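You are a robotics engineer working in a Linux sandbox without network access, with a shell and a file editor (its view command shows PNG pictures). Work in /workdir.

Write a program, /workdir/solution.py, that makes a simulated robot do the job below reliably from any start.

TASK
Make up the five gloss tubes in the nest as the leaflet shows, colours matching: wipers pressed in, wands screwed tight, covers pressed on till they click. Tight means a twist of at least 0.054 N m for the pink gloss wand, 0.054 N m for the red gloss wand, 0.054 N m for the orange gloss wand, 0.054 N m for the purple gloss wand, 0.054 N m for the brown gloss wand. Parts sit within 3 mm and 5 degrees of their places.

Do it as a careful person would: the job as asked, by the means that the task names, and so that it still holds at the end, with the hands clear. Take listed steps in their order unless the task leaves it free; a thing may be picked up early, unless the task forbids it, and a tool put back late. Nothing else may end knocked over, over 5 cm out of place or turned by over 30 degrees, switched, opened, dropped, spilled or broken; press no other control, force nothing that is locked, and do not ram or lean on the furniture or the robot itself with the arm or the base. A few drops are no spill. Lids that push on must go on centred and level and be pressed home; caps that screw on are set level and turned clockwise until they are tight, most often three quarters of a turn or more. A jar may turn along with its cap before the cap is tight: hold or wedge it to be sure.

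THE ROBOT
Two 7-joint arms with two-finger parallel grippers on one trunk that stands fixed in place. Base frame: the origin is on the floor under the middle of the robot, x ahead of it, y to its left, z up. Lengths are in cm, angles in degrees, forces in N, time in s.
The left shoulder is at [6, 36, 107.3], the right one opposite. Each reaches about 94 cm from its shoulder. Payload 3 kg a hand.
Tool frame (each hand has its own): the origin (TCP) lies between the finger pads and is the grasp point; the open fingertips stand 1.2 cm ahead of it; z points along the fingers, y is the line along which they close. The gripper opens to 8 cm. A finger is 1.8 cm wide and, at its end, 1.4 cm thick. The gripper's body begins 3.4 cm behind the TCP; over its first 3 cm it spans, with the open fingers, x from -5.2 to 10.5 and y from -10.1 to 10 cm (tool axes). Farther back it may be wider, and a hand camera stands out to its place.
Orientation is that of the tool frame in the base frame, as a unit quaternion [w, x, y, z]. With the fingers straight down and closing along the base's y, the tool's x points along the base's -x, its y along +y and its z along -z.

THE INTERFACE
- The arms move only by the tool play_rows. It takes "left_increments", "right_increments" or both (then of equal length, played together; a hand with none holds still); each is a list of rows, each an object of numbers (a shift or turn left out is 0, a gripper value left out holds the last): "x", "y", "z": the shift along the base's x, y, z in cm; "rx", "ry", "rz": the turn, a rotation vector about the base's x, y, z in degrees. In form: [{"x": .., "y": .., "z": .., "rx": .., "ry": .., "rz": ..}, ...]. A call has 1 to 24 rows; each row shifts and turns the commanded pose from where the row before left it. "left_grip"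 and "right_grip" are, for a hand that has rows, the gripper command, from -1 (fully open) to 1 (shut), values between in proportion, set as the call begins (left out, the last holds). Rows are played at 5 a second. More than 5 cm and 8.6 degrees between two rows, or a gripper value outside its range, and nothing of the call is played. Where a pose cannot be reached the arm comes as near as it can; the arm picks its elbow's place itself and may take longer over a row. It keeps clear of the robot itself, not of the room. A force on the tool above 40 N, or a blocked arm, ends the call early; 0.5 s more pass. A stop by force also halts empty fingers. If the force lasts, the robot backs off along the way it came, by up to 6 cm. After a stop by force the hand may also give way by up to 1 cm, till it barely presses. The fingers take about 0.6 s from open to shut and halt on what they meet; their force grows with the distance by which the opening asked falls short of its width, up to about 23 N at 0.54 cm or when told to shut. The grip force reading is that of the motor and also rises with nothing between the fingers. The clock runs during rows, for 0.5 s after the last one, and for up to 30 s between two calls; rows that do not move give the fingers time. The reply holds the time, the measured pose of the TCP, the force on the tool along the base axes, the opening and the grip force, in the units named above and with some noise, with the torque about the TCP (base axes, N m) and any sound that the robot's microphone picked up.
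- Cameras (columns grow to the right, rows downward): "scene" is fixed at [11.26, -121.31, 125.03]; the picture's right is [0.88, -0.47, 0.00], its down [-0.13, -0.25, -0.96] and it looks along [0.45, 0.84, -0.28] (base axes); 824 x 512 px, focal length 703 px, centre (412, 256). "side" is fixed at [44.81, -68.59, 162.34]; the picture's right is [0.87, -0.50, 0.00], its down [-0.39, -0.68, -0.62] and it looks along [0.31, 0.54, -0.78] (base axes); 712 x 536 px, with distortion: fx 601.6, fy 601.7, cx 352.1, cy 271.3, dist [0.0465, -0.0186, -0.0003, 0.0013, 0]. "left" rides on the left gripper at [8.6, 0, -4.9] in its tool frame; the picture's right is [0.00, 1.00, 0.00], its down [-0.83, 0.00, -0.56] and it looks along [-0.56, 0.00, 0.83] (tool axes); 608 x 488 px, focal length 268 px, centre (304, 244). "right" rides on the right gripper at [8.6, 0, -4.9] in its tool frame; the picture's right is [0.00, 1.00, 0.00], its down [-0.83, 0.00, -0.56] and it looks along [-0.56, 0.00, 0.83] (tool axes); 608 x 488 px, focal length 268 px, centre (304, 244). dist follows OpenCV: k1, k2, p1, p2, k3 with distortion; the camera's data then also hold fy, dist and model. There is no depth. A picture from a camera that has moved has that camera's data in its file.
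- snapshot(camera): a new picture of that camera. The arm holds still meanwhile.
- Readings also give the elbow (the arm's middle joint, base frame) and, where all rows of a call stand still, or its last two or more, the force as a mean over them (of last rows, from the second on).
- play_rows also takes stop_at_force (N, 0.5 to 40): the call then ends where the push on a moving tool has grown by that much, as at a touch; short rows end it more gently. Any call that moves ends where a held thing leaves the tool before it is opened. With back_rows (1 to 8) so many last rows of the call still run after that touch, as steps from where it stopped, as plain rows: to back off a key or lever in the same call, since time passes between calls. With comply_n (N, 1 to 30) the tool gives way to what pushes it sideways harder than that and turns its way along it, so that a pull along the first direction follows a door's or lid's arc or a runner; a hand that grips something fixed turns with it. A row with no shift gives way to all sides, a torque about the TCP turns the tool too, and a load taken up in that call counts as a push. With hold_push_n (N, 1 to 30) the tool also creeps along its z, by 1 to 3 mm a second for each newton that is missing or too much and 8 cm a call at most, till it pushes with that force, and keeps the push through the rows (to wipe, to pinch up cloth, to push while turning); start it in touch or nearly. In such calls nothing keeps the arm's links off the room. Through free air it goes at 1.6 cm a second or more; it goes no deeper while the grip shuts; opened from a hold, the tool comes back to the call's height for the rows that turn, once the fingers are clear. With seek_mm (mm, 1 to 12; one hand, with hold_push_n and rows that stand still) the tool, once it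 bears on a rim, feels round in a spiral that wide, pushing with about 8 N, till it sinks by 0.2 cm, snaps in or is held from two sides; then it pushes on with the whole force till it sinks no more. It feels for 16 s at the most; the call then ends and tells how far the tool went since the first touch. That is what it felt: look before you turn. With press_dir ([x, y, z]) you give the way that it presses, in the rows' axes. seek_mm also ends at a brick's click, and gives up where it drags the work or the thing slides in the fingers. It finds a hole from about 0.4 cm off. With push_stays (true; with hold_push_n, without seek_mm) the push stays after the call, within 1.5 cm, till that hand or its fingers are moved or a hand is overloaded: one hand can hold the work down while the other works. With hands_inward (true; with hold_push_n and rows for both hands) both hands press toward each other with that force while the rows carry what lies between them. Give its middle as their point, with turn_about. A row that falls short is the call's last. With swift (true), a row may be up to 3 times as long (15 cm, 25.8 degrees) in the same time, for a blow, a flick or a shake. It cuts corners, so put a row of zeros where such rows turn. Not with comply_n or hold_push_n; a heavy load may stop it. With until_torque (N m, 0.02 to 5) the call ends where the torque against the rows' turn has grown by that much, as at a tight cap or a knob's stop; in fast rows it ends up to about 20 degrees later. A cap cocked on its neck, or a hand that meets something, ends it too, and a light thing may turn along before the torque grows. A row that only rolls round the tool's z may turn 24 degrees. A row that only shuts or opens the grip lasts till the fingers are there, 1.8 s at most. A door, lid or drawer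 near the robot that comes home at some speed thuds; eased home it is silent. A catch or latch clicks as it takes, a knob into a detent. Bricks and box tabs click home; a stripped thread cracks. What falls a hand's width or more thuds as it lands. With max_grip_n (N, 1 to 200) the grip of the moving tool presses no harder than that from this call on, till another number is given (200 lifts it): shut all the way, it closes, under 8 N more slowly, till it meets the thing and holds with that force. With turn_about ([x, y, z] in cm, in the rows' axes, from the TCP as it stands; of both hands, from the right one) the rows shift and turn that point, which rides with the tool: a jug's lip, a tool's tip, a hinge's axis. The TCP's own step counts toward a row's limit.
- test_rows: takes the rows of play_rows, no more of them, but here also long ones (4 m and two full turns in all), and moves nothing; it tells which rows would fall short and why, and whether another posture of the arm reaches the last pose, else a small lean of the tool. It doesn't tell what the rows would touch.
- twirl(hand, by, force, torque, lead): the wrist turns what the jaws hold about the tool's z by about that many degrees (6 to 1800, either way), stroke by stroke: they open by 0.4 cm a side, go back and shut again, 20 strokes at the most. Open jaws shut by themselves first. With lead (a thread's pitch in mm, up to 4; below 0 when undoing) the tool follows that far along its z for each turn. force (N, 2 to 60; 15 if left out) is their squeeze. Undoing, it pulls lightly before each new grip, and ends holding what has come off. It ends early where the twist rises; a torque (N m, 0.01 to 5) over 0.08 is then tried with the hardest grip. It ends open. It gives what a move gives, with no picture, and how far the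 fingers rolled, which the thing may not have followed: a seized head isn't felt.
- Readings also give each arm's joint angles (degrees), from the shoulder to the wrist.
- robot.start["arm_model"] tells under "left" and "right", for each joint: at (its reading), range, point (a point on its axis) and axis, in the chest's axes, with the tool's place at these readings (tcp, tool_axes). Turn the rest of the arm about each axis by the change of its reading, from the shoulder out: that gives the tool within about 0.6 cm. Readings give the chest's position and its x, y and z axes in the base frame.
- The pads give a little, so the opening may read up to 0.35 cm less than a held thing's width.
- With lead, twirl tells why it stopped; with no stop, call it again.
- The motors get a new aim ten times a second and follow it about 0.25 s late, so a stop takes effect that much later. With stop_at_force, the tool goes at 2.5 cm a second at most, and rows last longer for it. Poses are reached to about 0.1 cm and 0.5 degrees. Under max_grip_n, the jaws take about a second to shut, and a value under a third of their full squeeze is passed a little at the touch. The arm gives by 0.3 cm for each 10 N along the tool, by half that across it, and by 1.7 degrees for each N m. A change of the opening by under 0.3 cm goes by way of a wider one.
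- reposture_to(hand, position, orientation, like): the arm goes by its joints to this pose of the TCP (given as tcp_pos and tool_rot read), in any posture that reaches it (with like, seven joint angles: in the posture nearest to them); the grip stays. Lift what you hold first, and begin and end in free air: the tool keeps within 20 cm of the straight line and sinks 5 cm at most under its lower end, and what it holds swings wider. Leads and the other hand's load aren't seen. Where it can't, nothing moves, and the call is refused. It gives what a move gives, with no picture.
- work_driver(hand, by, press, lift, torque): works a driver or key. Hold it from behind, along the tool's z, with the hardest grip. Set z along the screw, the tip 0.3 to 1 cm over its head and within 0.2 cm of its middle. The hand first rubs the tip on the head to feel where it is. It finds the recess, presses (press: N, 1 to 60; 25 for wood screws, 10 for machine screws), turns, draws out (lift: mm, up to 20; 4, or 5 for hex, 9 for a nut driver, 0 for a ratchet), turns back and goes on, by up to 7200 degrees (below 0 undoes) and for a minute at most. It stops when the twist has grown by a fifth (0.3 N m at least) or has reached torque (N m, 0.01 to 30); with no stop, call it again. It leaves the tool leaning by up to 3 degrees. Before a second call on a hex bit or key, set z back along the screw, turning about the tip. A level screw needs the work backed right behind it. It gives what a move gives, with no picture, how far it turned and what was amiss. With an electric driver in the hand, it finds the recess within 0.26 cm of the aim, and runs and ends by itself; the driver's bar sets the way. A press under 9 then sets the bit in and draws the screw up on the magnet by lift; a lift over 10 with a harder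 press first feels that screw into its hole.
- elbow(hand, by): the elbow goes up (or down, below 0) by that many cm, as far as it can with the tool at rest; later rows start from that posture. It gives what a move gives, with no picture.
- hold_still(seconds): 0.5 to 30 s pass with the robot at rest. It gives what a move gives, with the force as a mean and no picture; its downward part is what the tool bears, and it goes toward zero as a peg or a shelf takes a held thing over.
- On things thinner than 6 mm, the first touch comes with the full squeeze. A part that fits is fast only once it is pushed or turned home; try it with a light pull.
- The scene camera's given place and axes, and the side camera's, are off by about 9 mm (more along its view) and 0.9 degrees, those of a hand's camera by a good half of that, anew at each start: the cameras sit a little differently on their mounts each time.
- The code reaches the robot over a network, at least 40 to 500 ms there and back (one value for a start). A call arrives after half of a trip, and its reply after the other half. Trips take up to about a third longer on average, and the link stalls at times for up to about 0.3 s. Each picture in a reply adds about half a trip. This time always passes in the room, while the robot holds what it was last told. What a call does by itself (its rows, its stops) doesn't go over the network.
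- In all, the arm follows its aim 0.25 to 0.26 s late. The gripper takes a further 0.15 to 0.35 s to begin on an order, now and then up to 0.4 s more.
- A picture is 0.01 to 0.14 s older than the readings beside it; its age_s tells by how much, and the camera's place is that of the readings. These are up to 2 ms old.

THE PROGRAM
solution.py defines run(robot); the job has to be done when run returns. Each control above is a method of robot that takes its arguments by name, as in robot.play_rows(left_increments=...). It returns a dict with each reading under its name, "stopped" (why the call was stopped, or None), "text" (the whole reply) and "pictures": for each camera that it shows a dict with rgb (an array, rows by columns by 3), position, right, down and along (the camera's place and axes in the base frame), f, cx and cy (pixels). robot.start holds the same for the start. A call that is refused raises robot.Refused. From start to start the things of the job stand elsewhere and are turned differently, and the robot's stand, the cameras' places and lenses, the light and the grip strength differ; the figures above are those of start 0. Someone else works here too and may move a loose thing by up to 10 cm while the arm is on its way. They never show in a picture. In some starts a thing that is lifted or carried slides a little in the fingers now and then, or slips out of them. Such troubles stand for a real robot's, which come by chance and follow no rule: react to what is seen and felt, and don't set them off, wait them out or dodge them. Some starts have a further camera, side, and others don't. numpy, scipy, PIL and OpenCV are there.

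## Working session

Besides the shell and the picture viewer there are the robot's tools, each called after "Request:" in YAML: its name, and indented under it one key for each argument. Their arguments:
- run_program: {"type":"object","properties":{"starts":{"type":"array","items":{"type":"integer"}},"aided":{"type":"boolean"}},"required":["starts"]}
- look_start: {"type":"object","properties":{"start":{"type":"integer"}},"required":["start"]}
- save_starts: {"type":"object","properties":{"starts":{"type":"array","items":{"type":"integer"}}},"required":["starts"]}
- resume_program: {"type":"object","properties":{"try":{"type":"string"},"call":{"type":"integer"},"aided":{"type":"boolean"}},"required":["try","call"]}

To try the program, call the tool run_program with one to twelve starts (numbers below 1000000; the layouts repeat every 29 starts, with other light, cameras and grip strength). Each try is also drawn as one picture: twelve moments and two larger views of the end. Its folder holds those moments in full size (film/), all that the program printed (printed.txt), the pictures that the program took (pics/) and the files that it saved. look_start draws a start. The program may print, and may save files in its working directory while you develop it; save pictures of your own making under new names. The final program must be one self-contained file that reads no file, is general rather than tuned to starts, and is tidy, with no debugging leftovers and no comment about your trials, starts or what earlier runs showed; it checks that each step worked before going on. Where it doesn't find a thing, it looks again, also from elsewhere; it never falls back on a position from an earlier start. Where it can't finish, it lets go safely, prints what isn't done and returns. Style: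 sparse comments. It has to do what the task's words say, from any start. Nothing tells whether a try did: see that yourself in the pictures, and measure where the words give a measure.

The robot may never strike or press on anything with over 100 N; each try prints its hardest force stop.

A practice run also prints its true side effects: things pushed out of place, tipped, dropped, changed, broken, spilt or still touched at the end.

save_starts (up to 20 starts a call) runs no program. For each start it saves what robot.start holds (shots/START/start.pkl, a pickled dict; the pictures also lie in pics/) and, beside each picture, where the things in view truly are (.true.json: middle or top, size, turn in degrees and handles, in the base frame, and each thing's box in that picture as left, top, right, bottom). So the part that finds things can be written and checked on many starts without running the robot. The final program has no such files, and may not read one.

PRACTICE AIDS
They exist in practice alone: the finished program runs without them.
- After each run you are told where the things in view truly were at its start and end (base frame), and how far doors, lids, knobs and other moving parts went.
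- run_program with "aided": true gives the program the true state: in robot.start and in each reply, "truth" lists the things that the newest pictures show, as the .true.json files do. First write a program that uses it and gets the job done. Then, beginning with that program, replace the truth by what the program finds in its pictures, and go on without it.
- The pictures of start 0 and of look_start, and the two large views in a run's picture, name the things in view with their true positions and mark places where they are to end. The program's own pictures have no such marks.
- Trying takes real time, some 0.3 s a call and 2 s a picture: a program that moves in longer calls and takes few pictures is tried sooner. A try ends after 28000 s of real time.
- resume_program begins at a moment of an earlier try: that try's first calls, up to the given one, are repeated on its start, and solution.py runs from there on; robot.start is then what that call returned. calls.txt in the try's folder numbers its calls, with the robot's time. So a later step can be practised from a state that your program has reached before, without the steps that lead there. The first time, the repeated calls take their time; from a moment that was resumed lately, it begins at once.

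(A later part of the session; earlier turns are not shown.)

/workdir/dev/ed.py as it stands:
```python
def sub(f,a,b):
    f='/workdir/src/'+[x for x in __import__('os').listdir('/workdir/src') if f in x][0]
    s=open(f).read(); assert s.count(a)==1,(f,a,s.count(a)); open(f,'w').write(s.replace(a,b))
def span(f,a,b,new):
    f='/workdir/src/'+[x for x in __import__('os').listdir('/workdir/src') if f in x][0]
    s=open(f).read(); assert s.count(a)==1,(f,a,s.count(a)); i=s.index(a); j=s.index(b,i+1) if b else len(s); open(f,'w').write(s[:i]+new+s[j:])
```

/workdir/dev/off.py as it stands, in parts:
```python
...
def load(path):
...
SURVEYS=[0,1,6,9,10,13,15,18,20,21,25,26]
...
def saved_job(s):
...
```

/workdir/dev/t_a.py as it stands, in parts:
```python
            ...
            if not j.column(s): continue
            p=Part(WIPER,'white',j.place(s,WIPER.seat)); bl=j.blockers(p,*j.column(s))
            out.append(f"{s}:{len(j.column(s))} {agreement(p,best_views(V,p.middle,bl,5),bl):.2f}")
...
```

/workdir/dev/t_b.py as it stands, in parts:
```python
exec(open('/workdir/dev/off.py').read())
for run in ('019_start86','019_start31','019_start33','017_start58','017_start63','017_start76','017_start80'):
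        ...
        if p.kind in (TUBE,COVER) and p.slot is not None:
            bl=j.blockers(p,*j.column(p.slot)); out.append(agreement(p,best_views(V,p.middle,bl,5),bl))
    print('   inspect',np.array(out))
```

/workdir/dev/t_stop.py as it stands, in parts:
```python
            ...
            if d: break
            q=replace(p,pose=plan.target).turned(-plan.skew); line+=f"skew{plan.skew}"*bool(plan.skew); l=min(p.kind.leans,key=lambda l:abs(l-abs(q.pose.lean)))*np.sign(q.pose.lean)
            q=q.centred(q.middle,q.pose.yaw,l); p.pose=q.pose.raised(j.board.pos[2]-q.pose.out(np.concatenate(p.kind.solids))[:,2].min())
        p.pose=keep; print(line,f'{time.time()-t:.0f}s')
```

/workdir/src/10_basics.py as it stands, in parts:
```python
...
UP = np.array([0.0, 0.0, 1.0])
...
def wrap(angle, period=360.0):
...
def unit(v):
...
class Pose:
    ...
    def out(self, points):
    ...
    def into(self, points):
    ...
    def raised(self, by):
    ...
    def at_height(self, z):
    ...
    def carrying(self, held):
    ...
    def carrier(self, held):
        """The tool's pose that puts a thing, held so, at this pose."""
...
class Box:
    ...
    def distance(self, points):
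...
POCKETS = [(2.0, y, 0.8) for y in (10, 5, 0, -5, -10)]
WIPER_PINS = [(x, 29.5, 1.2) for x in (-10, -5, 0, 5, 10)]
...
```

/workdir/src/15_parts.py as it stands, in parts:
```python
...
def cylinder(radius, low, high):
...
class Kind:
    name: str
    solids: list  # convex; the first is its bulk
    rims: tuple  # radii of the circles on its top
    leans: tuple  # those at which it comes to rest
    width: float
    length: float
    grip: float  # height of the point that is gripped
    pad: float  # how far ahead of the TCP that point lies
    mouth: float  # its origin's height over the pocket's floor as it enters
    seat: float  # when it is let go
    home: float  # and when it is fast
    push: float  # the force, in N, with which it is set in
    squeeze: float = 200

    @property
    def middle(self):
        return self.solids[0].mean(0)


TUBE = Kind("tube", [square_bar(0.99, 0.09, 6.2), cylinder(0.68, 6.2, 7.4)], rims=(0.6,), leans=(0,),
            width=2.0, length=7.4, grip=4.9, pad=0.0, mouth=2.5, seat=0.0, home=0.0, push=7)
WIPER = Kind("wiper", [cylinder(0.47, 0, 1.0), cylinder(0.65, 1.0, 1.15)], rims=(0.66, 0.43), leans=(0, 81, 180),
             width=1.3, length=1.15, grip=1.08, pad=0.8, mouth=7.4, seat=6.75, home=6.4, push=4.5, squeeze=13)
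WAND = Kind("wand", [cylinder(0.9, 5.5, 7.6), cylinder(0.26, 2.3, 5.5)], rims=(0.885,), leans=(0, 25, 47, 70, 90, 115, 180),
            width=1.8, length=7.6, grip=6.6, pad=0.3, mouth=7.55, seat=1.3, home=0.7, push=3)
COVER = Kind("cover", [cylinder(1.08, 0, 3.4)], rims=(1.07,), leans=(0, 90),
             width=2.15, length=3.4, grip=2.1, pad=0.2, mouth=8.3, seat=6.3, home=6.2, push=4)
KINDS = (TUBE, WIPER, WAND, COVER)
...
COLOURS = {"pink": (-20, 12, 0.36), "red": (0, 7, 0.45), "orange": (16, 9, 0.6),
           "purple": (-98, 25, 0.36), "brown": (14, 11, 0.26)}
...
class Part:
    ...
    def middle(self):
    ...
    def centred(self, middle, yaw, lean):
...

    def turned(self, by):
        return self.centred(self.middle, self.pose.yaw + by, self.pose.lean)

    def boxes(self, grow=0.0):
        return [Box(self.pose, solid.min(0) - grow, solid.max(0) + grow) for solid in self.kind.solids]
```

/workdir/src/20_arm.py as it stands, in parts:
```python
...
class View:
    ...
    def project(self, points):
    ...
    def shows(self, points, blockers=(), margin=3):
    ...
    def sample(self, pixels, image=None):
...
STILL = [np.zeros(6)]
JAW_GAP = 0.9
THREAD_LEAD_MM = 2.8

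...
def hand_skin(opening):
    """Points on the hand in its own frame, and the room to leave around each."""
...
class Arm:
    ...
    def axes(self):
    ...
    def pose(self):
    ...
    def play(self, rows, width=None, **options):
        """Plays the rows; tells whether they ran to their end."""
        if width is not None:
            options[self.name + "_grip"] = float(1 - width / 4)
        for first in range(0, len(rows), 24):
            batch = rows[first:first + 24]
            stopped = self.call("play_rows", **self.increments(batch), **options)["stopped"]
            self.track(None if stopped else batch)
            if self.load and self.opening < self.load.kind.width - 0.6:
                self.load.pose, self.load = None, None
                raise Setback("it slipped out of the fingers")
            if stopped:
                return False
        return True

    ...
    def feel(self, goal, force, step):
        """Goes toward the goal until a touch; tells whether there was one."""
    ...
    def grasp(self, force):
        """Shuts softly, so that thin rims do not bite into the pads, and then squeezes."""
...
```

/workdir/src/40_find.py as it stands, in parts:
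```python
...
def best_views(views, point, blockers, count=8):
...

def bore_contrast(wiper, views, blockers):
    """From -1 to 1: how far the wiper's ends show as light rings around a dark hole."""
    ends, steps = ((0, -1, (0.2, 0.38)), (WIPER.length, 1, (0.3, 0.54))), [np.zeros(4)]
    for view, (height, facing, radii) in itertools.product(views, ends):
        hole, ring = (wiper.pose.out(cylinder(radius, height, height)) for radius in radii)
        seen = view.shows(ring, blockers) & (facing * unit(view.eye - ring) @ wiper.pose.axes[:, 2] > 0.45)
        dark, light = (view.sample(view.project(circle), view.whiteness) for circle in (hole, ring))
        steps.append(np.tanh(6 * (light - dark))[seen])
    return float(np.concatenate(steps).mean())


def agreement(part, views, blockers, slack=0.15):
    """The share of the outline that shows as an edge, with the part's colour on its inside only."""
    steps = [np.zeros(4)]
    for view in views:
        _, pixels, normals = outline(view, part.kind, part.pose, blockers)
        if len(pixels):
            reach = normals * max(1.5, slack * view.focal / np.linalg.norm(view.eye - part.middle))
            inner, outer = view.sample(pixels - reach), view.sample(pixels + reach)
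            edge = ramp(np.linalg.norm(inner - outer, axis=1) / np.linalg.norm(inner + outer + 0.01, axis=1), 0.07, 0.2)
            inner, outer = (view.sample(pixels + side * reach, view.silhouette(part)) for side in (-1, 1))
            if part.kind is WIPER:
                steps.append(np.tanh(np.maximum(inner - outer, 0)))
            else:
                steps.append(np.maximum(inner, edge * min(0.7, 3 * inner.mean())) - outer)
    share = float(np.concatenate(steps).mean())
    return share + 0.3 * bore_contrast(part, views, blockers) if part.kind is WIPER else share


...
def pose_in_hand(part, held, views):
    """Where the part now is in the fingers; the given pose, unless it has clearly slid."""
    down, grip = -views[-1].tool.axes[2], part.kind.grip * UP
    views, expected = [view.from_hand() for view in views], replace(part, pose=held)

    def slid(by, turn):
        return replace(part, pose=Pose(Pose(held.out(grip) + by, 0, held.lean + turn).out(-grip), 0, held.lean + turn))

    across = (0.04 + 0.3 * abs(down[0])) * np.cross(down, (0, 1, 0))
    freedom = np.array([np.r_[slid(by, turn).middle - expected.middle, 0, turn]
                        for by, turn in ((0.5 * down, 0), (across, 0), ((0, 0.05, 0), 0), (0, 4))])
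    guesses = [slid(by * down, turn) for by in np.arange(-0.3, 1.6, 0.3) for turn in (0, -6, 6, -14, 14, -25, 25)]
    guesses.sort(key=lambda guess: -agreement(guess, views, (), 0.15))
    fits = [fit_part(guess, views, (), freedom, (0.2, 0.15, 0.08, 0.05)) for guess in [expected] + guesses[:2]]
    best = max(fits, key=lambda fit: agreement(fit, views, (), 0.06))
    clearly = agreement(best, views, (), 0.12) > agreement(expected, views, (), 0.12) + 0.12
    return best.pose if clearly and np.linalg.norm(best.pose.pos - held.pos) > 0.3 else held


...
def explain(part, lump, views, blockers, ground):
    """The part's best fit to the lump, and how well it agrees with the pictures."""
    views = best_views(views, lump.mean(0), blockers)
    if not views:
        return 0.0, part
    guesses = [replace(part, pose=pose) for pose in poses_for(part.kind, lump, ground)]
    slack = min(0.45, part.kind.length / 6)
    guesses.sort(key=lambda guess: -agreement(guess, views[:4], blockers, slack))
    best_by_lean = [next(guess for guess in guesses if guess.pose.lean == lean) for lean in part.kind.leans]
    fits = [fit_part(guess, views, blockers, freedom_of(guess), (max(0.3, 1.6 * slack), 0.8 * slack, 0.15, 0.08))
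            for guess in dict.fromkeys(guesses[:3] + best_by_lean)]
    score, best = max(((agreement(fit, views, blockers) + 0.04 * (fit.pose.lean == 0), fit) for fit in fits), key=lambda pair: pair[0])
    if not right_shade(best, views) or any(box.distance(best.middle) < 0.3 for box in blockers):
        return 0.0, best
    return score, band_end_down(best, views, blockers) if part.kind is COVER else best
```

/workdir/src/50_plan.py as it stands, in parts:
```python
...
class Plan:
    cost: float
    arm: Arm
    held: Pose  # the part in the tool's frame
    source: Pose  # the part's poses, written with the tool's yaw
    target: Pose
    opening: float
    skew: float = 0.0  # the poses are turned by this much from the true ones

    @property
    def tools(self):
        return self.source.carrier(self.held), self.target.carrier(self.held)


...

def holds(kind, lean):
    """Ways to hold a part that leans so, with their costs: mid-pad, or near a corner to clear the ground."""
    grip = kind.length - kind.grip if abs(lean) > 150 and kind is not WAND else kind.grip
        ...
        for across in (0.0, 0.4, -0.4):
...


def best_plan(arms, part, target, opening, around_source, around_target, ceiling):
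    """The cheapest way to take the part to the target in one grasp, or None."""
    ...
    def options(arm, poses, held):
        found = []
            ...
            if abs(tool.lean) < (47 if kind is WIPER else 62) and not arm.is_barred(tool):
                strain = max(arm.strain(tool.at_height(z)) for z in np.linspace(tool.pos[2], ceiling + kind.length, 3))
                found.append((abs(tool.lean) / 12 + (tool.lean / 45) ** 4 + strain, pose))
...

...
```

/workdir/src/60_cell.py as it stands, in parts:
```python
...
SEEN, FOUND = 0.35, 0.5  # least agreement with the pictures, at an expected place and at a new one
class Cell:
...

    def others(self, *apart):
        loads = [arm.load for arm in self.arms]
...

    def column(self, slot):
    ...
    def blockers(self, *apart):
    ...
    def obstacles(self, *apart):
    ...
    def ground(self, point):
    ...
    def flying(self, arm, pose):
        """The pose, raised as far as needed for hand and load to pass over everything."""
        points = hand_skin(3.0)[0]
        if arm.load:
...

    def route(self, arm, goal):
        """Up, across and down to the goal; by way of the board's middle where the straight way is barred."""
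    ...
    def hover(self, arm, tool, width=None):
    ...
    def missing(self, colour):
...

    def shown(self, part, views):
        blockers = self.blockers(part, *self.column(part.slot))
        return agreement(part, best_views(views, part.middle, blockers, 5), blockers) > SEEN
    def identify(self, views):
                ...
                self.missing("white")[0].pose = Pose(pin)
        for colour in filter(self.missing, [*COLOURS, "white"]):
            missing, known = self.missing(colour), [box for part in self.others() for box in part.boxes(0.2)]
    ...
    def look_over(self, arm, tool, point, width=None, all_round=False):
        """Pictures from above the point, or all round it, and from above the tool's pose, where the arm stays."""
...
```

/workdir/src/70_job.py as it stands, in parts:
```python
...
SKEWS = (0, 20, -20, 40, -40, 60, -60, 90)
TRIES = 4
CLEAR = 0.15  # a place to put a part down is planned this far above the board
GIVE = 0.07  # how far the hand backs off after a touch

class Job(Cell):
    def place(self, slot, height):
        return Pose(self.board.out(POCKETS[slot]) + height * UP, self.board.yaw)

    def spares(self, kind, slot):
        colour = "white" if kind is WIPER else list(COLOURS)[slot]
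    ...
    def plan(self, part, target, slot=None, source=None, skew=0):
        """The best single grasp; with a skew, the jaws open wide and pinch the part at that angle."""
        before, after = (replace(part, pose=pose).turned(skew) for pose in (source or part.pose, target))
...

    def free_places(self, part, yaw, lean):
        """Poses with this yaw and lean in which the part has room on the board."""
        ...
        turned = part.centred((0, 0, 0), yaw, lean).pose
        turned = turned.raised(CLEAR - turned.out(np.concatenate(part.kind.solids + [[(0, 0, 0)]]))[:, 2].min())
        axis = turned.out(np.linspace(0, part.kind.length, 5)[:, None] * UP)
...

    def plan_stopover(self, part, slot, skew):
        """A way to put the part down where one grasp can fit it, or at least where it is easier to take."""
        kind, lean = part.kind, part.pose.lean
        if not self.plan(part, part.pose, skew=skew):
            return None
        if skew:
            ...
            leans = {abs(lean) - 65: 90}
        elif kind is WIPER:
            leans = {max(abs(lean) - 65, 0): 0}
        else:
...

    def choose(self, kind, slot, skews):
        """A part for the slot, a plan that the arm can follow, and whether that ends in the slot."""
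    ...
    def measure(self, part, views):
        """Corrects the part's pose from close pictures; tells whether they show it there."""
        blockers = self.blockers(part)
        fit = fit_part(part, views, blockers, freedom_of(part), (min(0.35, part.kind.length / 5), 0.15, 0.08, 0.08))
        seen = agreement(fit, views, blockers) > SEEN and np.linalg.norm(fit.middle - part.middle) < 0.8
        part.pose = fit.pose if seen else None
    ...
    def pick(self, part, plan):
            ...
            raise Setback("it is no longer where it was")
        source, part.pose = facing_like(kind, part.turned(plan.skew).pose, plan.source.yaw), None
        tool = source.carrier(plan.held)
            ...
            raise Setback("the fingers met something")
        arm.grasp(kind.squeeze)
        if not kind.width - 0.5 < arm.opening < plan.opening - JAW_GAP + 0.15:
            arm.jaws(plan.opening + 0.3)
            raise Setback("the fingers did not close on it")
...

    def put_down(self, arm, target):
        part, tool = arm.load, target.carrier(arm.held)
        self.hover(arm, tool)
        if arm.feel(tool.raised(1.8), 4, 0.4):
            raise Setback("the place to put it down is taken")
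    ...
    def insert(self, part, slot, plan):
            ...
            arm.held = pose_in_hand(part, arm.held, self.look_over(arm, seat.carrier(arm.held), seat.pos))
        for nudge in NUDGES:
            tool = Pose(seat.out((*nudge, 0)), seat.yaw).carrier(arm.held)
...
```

```bash
cd /workdir && cat > dev/e.py <<'E'
exec(open('/workdir/dev/ed.py').read())
sub('40_','''    share = float(np.concatenate(steps).mean())
    return share + 0.3 * bore_contrast(part, views, blockers) if part.kind is WIPER else share
''','''    return float(np.concatenate(steps).mean())


def bore_contrast_(wiper, views, blockers):
    """From -1 to 1: how far the wiper's ends show as light rings around a dark hole."""
    ends, steps = ((0, -1, (0.2, 0.38)), (WIPER.length, 1, (0.3, 0.54))), [np.zeros(4)]
    for view, (height, facing, radii) in itertools.product(views, ends):
        hole, ring = (wiper.pose.out(cylinder(radius, height, height)) for radius in radii)
        seen = view.shows(ring, blockers) & (facing * unit(view.eye - ring) @ wiper.pose.axes[:, 2] > 0.45)
        dark, light = (view.sample(view.project(circle), view.whiteness) for circle in (hole, ring))
        steps.append(np.tanh(6 * (light - dark))[seen])
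    return float(np.concatenate(steps).mean())


def likeness(part, views, blockers):
    """The agreement of a loose part, with what else speaks for its way up."""
    extra = 0.4 * bore_contrast(part, views, blockers) if part.kind is WIPER else 0.04 * (part.pose.lean == 0)
    return agreement(part, views, blockers) + extra
''')
span('40_','def bore_contrast(wiper','def agreement(','')
sub('40_','bore_contrast_','bore_contrast')
sub('40_','agreement(fit, views, blockers) + 0.04 * (fit.pose.lean == 0), fit)','likeness(fit, views, blockers), fit)')
sub('70_','seen = agreement(fit','seen = likeness(fit')
sub('60_','blockers = self.blockers(part, *self.column(part.slot))','blockers = self.blockers(part)')
E
python dev/e.py; sed -i 's/j.blockers(p,\*j.column(p.slot))/j.blockers(p)/' dev/t_b.py;  sed -i 's/j.blockers(p,\*j.column(s))/j.blockers(p)/' dev/t_a.py; python dev/t_b.py | head -6; python dev/t_a.py | grep ^019
```

```text
019_start86 4 [0.88 0.93 0.85 0.72 0.88] 019_start86 291 [0.2  0.19 0.21 0.23 0.28] 
   inspect [0.79 0.86 0.75 0.67 0.58 0.67 0.6 ]
019_start31 2 [0.92 0.93 0.9  0.94 0.93] 019_start31 222 [0.22 0.24 0.23 0.29 0.22] 
   inspect [0.74 0.85 0.66 0.76 0.83 0.52 0.63 0.7 ]
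019_start33 2 [0.89 0.93 0.94 0.9  0.89] 019_start33 191 [0.2  0.22 0.14 0.14 0.09] 
   inspect [0.95 0.81 0.82 0.91 0.78 0.69 0.65 0.73 0.71 0.67]
019_start86 30 ['3:1 0.17', '4:1 0.14']
019_start86 54 ['0:1 0.19', '1:1 0.18', '3:1 0.25', '4:1 0.12']
019_start86 104 ['0:1 0.25', '1:1 0.20', '3:1 0.22', '4:1 0.58']
019_start86 128 ['0:2 0.61', '1:2 0.62', '3:2 0.60', '4:1 0.66']
019_start86 146 ['0:2 0.69', '1:2 0.67', '3:2 0.68', '4:1 0.62']
019_start86 167 ['0:2 0.72', '1:2 0.65', '3:2 0.72', '4:1 0.70']
019_start31 42 ['0:1 0.24', '1:1 0.20', '2:1 0.21', '3:1 0.15', '4:2 0.61']
019_start31 62 ['0:1 0.19', '1:1 0.19', '2:2 0.60', '3:1 0.26', '4:2 0.59']
019_start31 84 ['0:2 0.64', '1:1 0.19', '2:2 0.62', '3:2 0.61', '4:2 0.57']
019_start33 63 ['0:1 0.18', '1:1 0.18', '2:1 0.26', '3:1 0.24', '4:1 0.13']
019_start33 85 ['0:1 0.28', '1:1 0.19', '2:2 0.60', '3:2 0.61', '4:1 0.21']
```

```bash
cd /workdir && cat > dev/e.py <<'E'
exec(open('/workdir/dev/ed.py').read())
sub('15_','''    def turned(self, by):
        return self.centred(self.middle, self.pose.yaw + by, self.pose.lean)

''','')
sub('20_','JAW_GAP = 0.9\n','JAW_GAP, WIDEST = 0.9, 8.0\n')
sub('20_','float(1 - width / 4)','float(1 - 2 * min(width, WIDEST) / WIDEST)')
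sub('20_','self.opening < self.load.kind.width - 0.6','self.opening < 0.3')
sub('40_','for by in np.arange(-0.3, 1.6, 0.3) for turn in (0, -6, 6, -14, 14, -25, 25)]','''for by in np.arange(-0.3, part.kind.slide, 0.3) for turn in (0, -6, 6, -14, 14, -25, 25)]''')
sub('15_','''        return self.solids[0].mean(0)
''','''        return self.solids[0].mean(0)

    @property
    def slide(self):
        """How far it can slide down and still be held."""
        return self.length - self.grip + 1.1 - self.pad
''')
sub('50_','''    opening: float
    skew: float = 0.0  # the poses are turned by this much from the true ones
''','''    opening: float
    skew: float = 0.0  # the poses are turned by this much from the true ones
''')
sub('50_','''def holds(''','''def skewed(kind, pose, skew):
    """The pose as jaws at that angle take it: turned about its grip or, end to end, about its middle."""
    pivot = pose.out((kind.length / 2 if skew == 90 else kind.grip) * UP)
    return Pose(Pose(pivot, pose.yaw + skew, pose.lean).out(-kind.grip * UP), pose.yaw + skew, pose.lean)


def breadth(kind, skew):
    """The room that a lying part takes between jaws at that angle."""
    sine, cosine = math.sin(math.radians(abs(skew))), math.cos(math.radians(skew))
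    return min((kind.width + 1.8 * sine) / cosine, kind.width * cosine + kind.length * sine)


def holds(''')
span('70_','    def place(','    def spares','')
sub('60_','''    def others(self''','''    def place(self, slot, height):
        return Pose(self.board.out(POCKETS[slot]) + height * UP, self.board.yaw)

    def others(self''')
span('70_','        """The best single grasp;','    def free_places','''        """The best single grasp; with a skew, the jaws open wider and pinch the part at that angle."""
        before, after = (skewed(part.kind, pose, skew) for pose in (source or part.pose, target))
        opening = min(breadth(part.kind, skew) + JAW_GAP, WIDEST)
        plan = best_plan(self.arms, replace(part, pose=before), after, opening,
                         self.obstacles(part), self.obstacles(part, *self.column(slot)), self.ceiling)
        return plan and replace(plan, skew=skew)

''')
sub('70_','''        if not self.plan(part, part.pose, skew=skew):
''','''        if skew and not 75 < abs(lean) < 105 or not self.plan(part, part.pose, skew=skew):
''')
sub('70_','part.turned(plan.skew).pose','skewed(kind, part.pose, plan.skew)')
sub('70_','''< plan.opening - JAW_GAP + 0.15:
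''','''< breadth(kind, plan.skew) + 0.15:
            arm.barred.append(tool)
''')
sub('70_','arm.grasp(kind.squeeze)','arm.grasp(10 if plan.skew else kind.squeeze)')
span('70_','    def put_down(','        if arm.feel(tool.raised(1.8)','''    def carry(self, arm, target):
        """Takes the load over the target, and looks whether it has slid in the fingers."""
        part, tool = arm.load, target.carrier(arm.held)
        if part.kind is WIPER or arm.opening > part.kind.width + 0.5:
            self.hover(arm, tool)
        else:
            arm.held = pose_in_hand(part, arm.held, self.look_over(arm, tool, target.pos))

    def put_down(self, arm, target):
        self.carry(arm, target)
        part, tool = arm.load, target.carrier(arm.held)
''')
span('70_','''        if kind is WIPER:
            self.hover(arm, seat''','        for nudge in','        self.carry(arm, seat)\n')
span('60_','        points = hand_skin(3.0)[0]','    def route','''        lowest = pose.out(hand_skin(3.0)[0])[:, 2].min()
        if arm.load:
            kind = arm.load.kind
            lowest = min(lowest, pose.carrying(arm.held).out(kind.corners)[:, 2].min() - kind.slide + 0.4)
        return pose.raised(max(0.0, self.ceiling - lowest))

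''')
sub('15_','''    @property
    def slide(''','''    @property
    def corners(self):
        return np.concatenate(self.solids + [[(0, 0, 0)]])

    @property
    def slide(''')
sub('70_','np.concatenate(part.kind.solids + [[(0, 0, 0)]])','part.kind.corners')
sub('50_','ceiling + kind.length, 3','ceiling + kind.length + 1, 3')
span('60_','    def shown(','        for colour in filter(','''    def shown(self, part, views, least=SEEN):
        blockers = self.blockers(part)
        return agreement(part, best_views(views, part.middle, blockers, 5), blockers) > least

    def likely_places(self):
        """Wipers on their pins, and for each slot the next part, as if it had fallen into its place."""
        for pin in self.board.out(WIPER_PINS):
            if all(np.linalg.norm(part.pose.pos - pin) > 1 for part in self.others()):
                yield Part(WIPER, "white", Pose(pin))
        for slot, colour in enumerate(COLOURS):
            column = self.column(slot)
            if len(column) < len(KINDS) and all(part.fast for part in column):
                kind = KINDS[len(column)]
                yield Part(kind, "white" if kind is WIPER else colour, self.place(slot, kind.seat), slot)

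    def identify(self, views):
        """Gives a place to each part that has none, where the pictures show it."""
        for likely in list(self.likely_places()):
            part = next((part for part in self.missing(likely.colour) if part.kind is likely.kind), None)
            if part and self.shown(likely, views, (SEEN + FOUND) / 2):
                part.pose, part.slot = likely.pose, likely.slot
''')
E
python dev/e.py; cat > dev/t_lie.py <<'E'
exec(open('/workdir/dev/off.py').read())
rng=np.random.default_rng(int(sys.argv[1]))
def sim(j,p,slot):
    line=''
    for k in range(5):
        d=j.plan(p,j.place(slot,p.kind.seat),slot); plan=d or next(filter(None,(j.plan_stopover(p,slot,k) for k in SKEWS)),None)
        if not plan: return line+' NONE'
        a,c=plan.tools; line+=f' {plan.arm.name[0]}({a.lean:.0f}>{c.lean:.0f})'+f"skew{plan.skew}"*bool(plan.skew)
        if d: return line
        t=plan.target; K=p.kind
        if plan.skew==90: t=Pose(Pose(t.out(K.grip*UP),t.yaw-90,t.lean).out(-K.length/2*UP),t.yaw-90,t.lean)
        q=replace(p,pose=t); l=min(K.leans+(90,)*(K is TUBE),key=lambda l:abs(l-abs(q.pose.lean)))*np.sign(q.pose.lean)
        q=q.centred(q.middle,q.pose.yaw,l); p.pose=q.pose.raised(j.board.pos[2]-q.pose.out(K.corners)[:,2].min())
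    return line+' LOOP'
for n in range(int(sys.argv[2])):
    s=rng.choice(SURVEYS); j=saved_job(s); level=n%4; kind=KINDS[level]; slot=int(rng.integers(5))
    for i,p in enumerate(j.parts):
        if i//5<level or i//5==level and i%5>slot: p.slot=i%5; p.pose=j.place(p.slot,p.kind.home); p.fast=True
    p=j.parts[5*level+slot]; a,b=p.pose.pos,j.place(slot,0).pos
    while True:
        c=a+(b-a)*rng.uniform()+np.r_[rng.normal(size=2)*3,0]; c[2]=j.board.pos[2]+.1
        q=p.centred(c,rng.uniform(0,360),81 if kind is WIPER else 90).pose; q=q.raised(j.ground(c)-q.out(kind.corners)[:,2].min())
        ax=q.out(np.linspace(0,kind.length,9)[:,None]*UP)+.02*UP
        if min(o.distance(ax).min() for o in j.obstacles(p))>(.45 if kind is WIPER else kind.width/2-.05): break
    p.pose=q; t=time.time(); print(s,kind.name,slot,j.board.into(p.middle)[:2].round(),round(wrap(q.yaw)),sim(j,p,slot),f'{time.time()-t:.0f}s',flush=True)
E
(timeout 560 python dev/t_lie.py 1 24 > /tmp/l1 2>&1 &) ; timeout 560 python dev/t_lie.py 2 24 > /tmp/l2 2>&1; sleep 5; cat /tmp/l1 /tmp/l2 | sort -k2,2
```

```text
1 cover 1 [ -4. -14.] -94  NONE 1s
1 cover 3 [ 15. -25.] -72  r(-10>-10) l(45>-45) 9s
1 cover 4 [ -2. -17.] 34  r(10>10)skew60 r(45>-45) 11s
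10 cover 0 [ 10. -42.] -70  r(45>-45) 0s
18 cover 3 [ 14. -15.] 87  r(10>10)skew-60 l(45>-45) 11s
25 cover 0 [ 13. -34.] -59  r(0>0) l(45>-45) 9s
25 cover 4 [ -7. -27.] -22  r(10>10)skew-60 l(0>0) r(45>-45) 19s
26 cover 2 [ -9. -40.] 12  r(45>-45) 0s
6 cover 2 [  8. -17.] -38  r(10>10)skew-60 l(45>-45) 13s
6 cover 2 [  8. -28.] -3  r(10>10)skew-60 l(45>-45) 13s
9 cover 1 [  7. -14.] -140  NONE 1s
9 cover 2 [  3. -17.] 137  NONE 1s
0 tube 1 [-13.  34.] -12  l(0>0) l(45>-45) 4s
10 tube 4 [-13.   3.] 106  l(10>10)skew-60 r(0>0)skew20 r(0>0)skew20 r(0>0)skew20 r(0>0)skew20 LOOP 64s
10 tube 4 [-9. -2.] -10  l(0>0)skew-20 l(0>0)skew20 l(0>0)skew20 l(0>0)skew20 l(0>0)skew20 LOOP 63s
13 tube 2 [12. -2.] 119  r(10>10)skew20 l(45>-45) 9s
15 tube 0 [13. -2.] 57  r(0>0)skew-20 l(-36>54) 5s
18 tube 3 [-13.  10.] 100  l(0>0) r(-45>45) 4s
18 tube 3 [-14.  10.] -118  l(45>-45) 0s
18 tube 4 [-8.  6.] -88  l(0>0) r(-45>45) 3s
20 tube 2 [-7. 44.] -54  l(45>-45) 0s
25 tube 1 [-1. 17.] -7  l(0>0)skew-60 l(45>-45) 7s
26 tube 1 [-10.  13.] -13  l(0>0) l(45>-45) 4s
6 tube 1 [-5. 13.] 46  r(10>10)skew-20 r(-36>54) 7s
1 wand 2 [  7. -15.] 31  NONE 0s
13 wand 4 [  2. -24.] 27  NONE 1s
15 wand 0 [10.  1.] -123  r(-10>-10)skew-40 l(0>0) l(45>-45) 13s
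20 wand 0 [-5. 17.] 41  r(28>28)skew20 l(45>-45) 9s
21 wand 0 [9. 4.] -143  l(-10>-10)skew-20 l(0>0) r(45>-45) 15s
25 wand 0 [ 8. -8.] 131  r(-10>-10)skew40 l(45>-45) 11s
26 wand 0 [12.  4.] -136  l(-10>-10) l(45>-45) 6s
6 wand 1 [-5. -2.] 18  r(0>0) r(45>-45) 6s
6 wand 2 [  7. -18.] -131  NONE 1s
9 wand 2 [ 11. -14.] 17  l(0>0)skew20 r(45>-45) 11s
9 wand 2 [ 11. -16.] -77  r(10>10) r(45>-45) 6s
9 wand 4 [  4. -17.] -165  NONE 1s
0 wiper 4 [ 7. 17.] 63  l(0>0)skew20 r(36>-45) 27s
10 wiper 2 [-0. 19.] 67  NONE 1s
13 wiper 0 [-5. 18.] -12  l(0>0)skew-60 l(36>-45) 14s
13 wiper 3 [7. 5.] -99  NONE 1s
13 wiper 4 [11. 18.] -92  r(-20>45) l(0>0) 29s
15 wiper 2 [ 2. 18.] 104  l(0>0)skew-20 r(36>-45) 8s
20 wiper 4 [12. 27.] -62  l(0>0)skew20 r(36>-45) 31s
21 wiper 0 [-6. 18.] 52  l(0>0)skew40 r(36>-45) 10s
25 wiper 0 [-5. 18.] -148  r(0>0)skew40 r(-20>45) l(0>0) 38s
25 wiper 3 [ 8. 28.] -61  l(0>0)skew-20 l(36>-45) 10s
25 wiper 3 [-1. 27.] 54  l(-20>45) l(0>0) 26s
6 wiper 3 [ 9. 31.] 172  r(36>-45) 0s
```

```bash
cd /workdir && cat > dev/e.py <<'E'
exec(open('/workdir/dev/ed.py').read())
span('70_','    def plan_stopover(','    def choose(','''    def remoteness(self, part, pose, slot):
        """The cost of going on from a pose: by fitting the part, else by standing it up, else by just taking it."""
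        upright = Pose(pose.out(part.kind.middle), pose.yaw).at_height(self.board.pos[2] + CLEAR)
        for stage, target in enumerate((self.place(slot, part.kind.seat), upright, pose)):
            plan = self.plan(part, target, None if stage else slot, pose)
            if plan:
                return plan.cost + STAGE * stage
        return math.inf

    def plan_stopover(self, part, slot, skew):
        """A way to put the part down where it is a stage nearer to being fitted."""
        kind, lean = part.kind, part.pose.lean
        if skew and not 75 < abs(lean) < 105 or not self.plan(part, part.pose, skew=skew):
            return None
        if skew:
            leans = {lean: lean}  # as it is let go, and as it settles
        elif abs(lean) > 150:
            leans = {abs(lean) - 65: 90}
        elif kind is WIPER:
            leans = {max(abs(lean) - 65, 0): 0, lean: lean}
        else:
            leans = {rest: rest for rest in [0] * (kind is not WAND) + [90] * (abs(lean) > 25 or kind is WAND)}
        best, least = None, math.inf
        for let_go, settled in leans.items():
            for heading in range(0, 360, 45) if let_go else (0,):
                for stop in self.free_places(part, self.board.yaw + heading, let_go):
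                    cost = self.remoteness(part, Pose(stop.pos - CLEAR * UP, stop.yaw, settled), slot)
                    first = cost < least and self.plan(part, stop, skew=skew)
                    if first and first.cost + cost < least:
                        best, least = first, first.cost + cost
        return best

''')
sub('70_','TRIES = 4\n','TRIES = 4\nSTAGE = 30  # the cost of one more grasp\n')
E
python dev/e.py; (timeout 570 python dev/t_lie.py 1 24 > /tmp/l1 2>&1 &) ; timeout 570 python dev/t_lie.py 2 24 > /tmp/l2 2>&1; sleep 5; cat /tmp/l1 /tmp/l2 | sort -k2,2 | grep -E "tube|wiper|LOOP"
```

```text
0 tube 1 [-13.  34.] -12  l(0>0) l(45>-45) 7s
10 tube 4 [-13.   3.] 106  l(10>10)skew-60 r(0>0) r(0>0) r(0>0) r(0>0) LOOP 67s
10 tube 4 [-9. -2.] -10  l(0>0) l(0>0) l(0>0) l(0>0) l(0>0) LOOP 43s
13 tube 2 [12. -2.] 119  r(10>10)skew20 l(45>-45) 12s
15 tube 0 [13. -2.] 57  r(0>0)skew-20 l(-36>54) 8s
18 tube 3 [-13.  10.] 100  l(0>0) r(-45>45) 11s
18 tube 3 [-14.  10.] -118  l(45>-45) 0s
18 tube 4 [-8.  6.] -88  l(0>0) r(-45>45) 11s
20 tube 2 [-7. 44.] -54  l(45>-45) 0s
25 tube 1 [-1. 17.] -7  l(0>0)skew-60 l(45>-45) 10s
26 tube 1 [-10.  13.] -13  l(0>0) l(45>-45) 9s
6 tube 1 [-5. 13.] 46  r(10>10)skew-20 r(-36>54) 9s
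0 wiper 4 [ 7. 17.] 63  l(0>0) r(36>-45) 34s
10 wiper 2 [-0. 19.] 67  NONE 1s
13 wiper 0 [-5. 18.] -12  l(0>0)skew-60 l(36>-45) 20s
13 wiper 3 [7. 5.] -99  NONE 1s
13 wiper 4 [11. 18.] -92  r(-20>45) l(0>0) 42s
15 wiper 2 [ 2. 18.] 104  l(0>0)skew-20 r(36>-45) 13s
20 wiper 4 [12. 27.] -62  l(0>0) r(36>-45) 30s
21 wiper 0 [-6. 18.] 52  l(0>0)skew40 r(36>-45) 13s
25 wiper 0 [-5. 18.] -148  r(0>0)skew40 r(-20>45) l(0>0) 58s
25 wiper 3 [ 8. 28.] -61  l(0>0)skew-20 l(36>-45) 16s
25 wiper 3 [-1. 27.] 54  l(-20>45) l(0>0) 43s
6 wiper 3 [ 9. 31.] 172  r(36>-45) 0s
```

```bash
cd /workdir && cat > dev/t_c.py <<'E'
exec(open('/workdir/dev/off.py').read())
j=saved_job(10); print(j.board.pos); 
for p in j.parts:
    if p.kind in (TUBE,COVER): print(p,j.board.into(p.pose.pos).round(),round(p.pose.lean),end='; ')
p=j.parts[4]; print()
for h in range(0,360,45):
    print(h,[(j.board.into(s.pos)[:2].round().tolist(),round(min(99,j.remoteness(p,s.raised(-CLEAR),4)))) for s in j.free_places(p,h,90)])
E
python dev/t_c.py
```

```text
[60.48  4.   75.87]
pink tube [-0. 37. -1.] 0; red tube [ 6. 37.  0.] 91; orange tube [-18.  20.  -1.] 0; purple tube [-11.   6.   0.] 0; brown tube [-17.   3.  -1.] 0; pink cover [ 11. -43.  -1.] 0; red cover [15. -1. -0.] 0; orange cover [ 12. -39.  -1.] 0; purple cover [-14.  -7.  -0.] 0; brown cover [  3. -30.  -0.] 0; 
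0 [([-14.0, 0.0], 99), ([-14.0, -14.0], 99), ([-14.0, 14.0], 99), ([9.0, 4.0], 99), ([9.0, -14.0], 99), ([9.0, 14.0], 63)]
45 [([-11.0, -2.0], 99), ([-11.0, -13.0], 62), ([-13.0, 9.0], 99), ([10.0, 2.0], 64), ([10.0, -13.0], 64), ([10.0, 6.0], 64)]
90 [([-7.0, -7.0], 62), ([-7.0, -11.0], 62), ([-7.0, 8.0], 62), ([10.0, 1.0], 64), ([12.0, -14.0], 99), ([12.0, 5.0], 99)]
135 [([-7.0, -6.0], 63), ([-5.0, -16.0], 67), ([-7.0, 9.0], 63), ([14.0, -6.0], 99), ([14.0, -10.0], 63), ([14.0, 9.0], 62)]
180 [([-8.0, -0.0], 99), ([-8.0, -14.0], 99), ([-8.0, 14.0], 99), ([15.0, 4.0], 63), ([15.0, -14.0], 99), ([15.0, 14.0], 63)]
225 [([-7.0, 2.0], 62), ([-7.0, -9.0], 74), ([-5.0, 16.0], 99), ([14.0, 6.0], 99), ([14.0, -9.0], 67), ([14.0, 10.0], 63)]
270 [([-7.0, -1.0], 62), ([-7.0, -5.0], 62), ([-7.0, 17.0], 63), ([10.0, 7.0], 64), ([12.0, -8.0], 99), ([12.0, 14.0], 99)]
315 [([-11.0, -2.0], 62), ([-13.0, -12.0], 71), ([-11.0, 13.0], 99), ([10.0, -2.0], 99), ([10.0, -6.0], 64), ([10.0, 10.0], 64)]
```

```bash
cd /workdir && cat > dev/e.py <<'E'
exec(open('/workdir/dev/ed.py').read())
span('70_','    def remoteness(','    def plan_stopover(','''    def remoteness(self, part, pose, slot, limit=math.inf):
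        """The cost of going on from a pose: by fitting the part, else by standing it up, else by just taking it."""
        stages = [[self.place(slot, part.kind.seat)], self.free_places(part, pose.yaw, 0), [pose]]
        for stage, targets in enumerate(stages):
            for target in targets if STAGE * stage < limit and (stage, part.kind) != (1, WAND) else ():
                plan = self.plan(part, target, None if stage else slot, pose)
                if plan:
                    return plan.cost + STAGE * stage
        return STAGE * len(stages)

''')
sub('70_','best, least = None, math.inf\n','best, least = None, self.remoteness(part, part.pose, slot) // STAGE * STAGE\n')
sub('70_','stop.yaw, settled), slot)','stop.yaw, settled), slot, least)')
sub('70_','STAGE = 30','STAGE = 50')
E
python dev/e.py; sed -i 's/i%5>slot/i%5!=slot/' dev/t_lie.py; (timeout 570 python dev/t_lie.py 1 24 > /tmp/l1 2>&1 &) ; timeout 570 python dev/t_lie.py 2 24 > /tmp/l2 2>&1; sleep 5; cat /tmp/l1 /tmp/l2 | sort -k2,2 | grep -E "tube|NONE|LOOP"
```

```text
1 cover 1 [ -4. -14.] -94  NONE 1s
9 cover 1 [  7. -14.] -140  NONE 1s
9 cover 2 [  3. -17.] 137  NONE 1s
0 tube 1 [-13.  34.] -12  l(0>0) l(-36>54) 6s
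10 tube 4 [-13.   3.] 106  r(45>-45) r(0>0) 3s
10 tube 4 [-9. -2.] -10  l(0>0) r(54>-36) 10s
13 tube 2 [12. -2.] 119  r(-10>-10)skew20 r(45>-45) 11s
15 tube 0 [13. -2.] 57  r(0>0)skew-20 l(-36>54) 8s
18 tube 3 [-13.  10.] 100  r(36>-54) l(0>0) 4s
18 tube 3 [-14.  10.] -118  l(45>-45) 0s
18 tube 4 [-8.  6.] -88  r(28>28)skew40 l(0>0) l(54>-36) 24s
20 tube 2 [-7. 44.] -54  l(45>-45) 0s
25 tube 1 [-1. 17.] -7  l(-10>-10)skew-60 r(45>-45) 12s
26 tube 1 [-10.  13.] -13  l(0>0) l(-36>54) 8s
6 tube 1 [-5. 13.] 46  r(10>10)skew-20 r(-36>54) 11s
1 wand 2 [  7. -15.] 31  NONE 0s
13 wand 4 [  2. -24.] 27  NONE 1s
9 wand 4 [  4. -17.] -165  NONE 1s
10 wiper 2 [-0. 19.] 67  NONE 1s
13 wiper 3 [7. 5.] -99  NONE 1s
```

```bash
cd /workdir && cat src/*.py dev/tail.py dev/force_tail.py > solution.py && python -c "
import ast;ast.parse(open('solution.py').read());exec(open('solution.py').read().split('# ======== development')[0]);print('ok')" && sed -n '/def remoteness/,/def choose/p' src/70_job.py
```

```text
ok
    def remoteness(self, part, pose, slot, limit=math.inf):
        """The cost of going on from a pose: by fitting the part, else by standing it up, else by just taking it."""
        stages = [[self.place(slot, part.kind.seat)], self.free_places(part, pose.yaw, 0), [pose]]
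        for stage, targets in enumerate(stages):
            for target in targets if STAGE * stage < limit and (stage, part.kind) != (1, WAND) else ():
                plan = self.plan(part, target, None if stage else slot, pose)
                if plan:
                    return plan.cost + STAGE * stage
        return STAGE * len(stages)

    def plan_stopover(self, part, slot, skew):
        """A way to put the part down where it is a stage nearer to being fitted."""
        kind, lean = part.kind, part.pose.lean
        if skew and not 75 < abs(lean) < 105 or not self.plan(part, part.pose, skew=skew):
            return None
        if skew:
            leans = {lean: lean}  # as it is let go, and as it settles
        elif abs(lean) > 150:
            leans = {abs(lean) - 65: 90}
        elif kind is WIPER:
            leans = {max(abs(lean) - 65, 0): 0, lean: lean}
        else:
            leans = {rest: rest for rest in [0] * (kind is not WAND) + [90] * (abs(lean) > 25 or kind is WAND)}
        best, least = None, self.remoteness(part, part.pose, slot) // STAGE * STAGE
        for let_go, settled in leans.items():
            for heading in range(0, 360, 45) if let_go else (0,):
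                for stop in self.free_places(part, self.board.yaw + heading, let_go):
                    cost = self.remoteness(part, Pose(stop.pos - CLEAR * UP, stop.yaw, settled), slot, least)
                    first = cost < least and self.plan(part, stop, skew=skew)
                    if first and first.cost + cost < least:
                        best, least = first, first.cost + cost
        return best

    def choose(self, kind, slot, skews):
```

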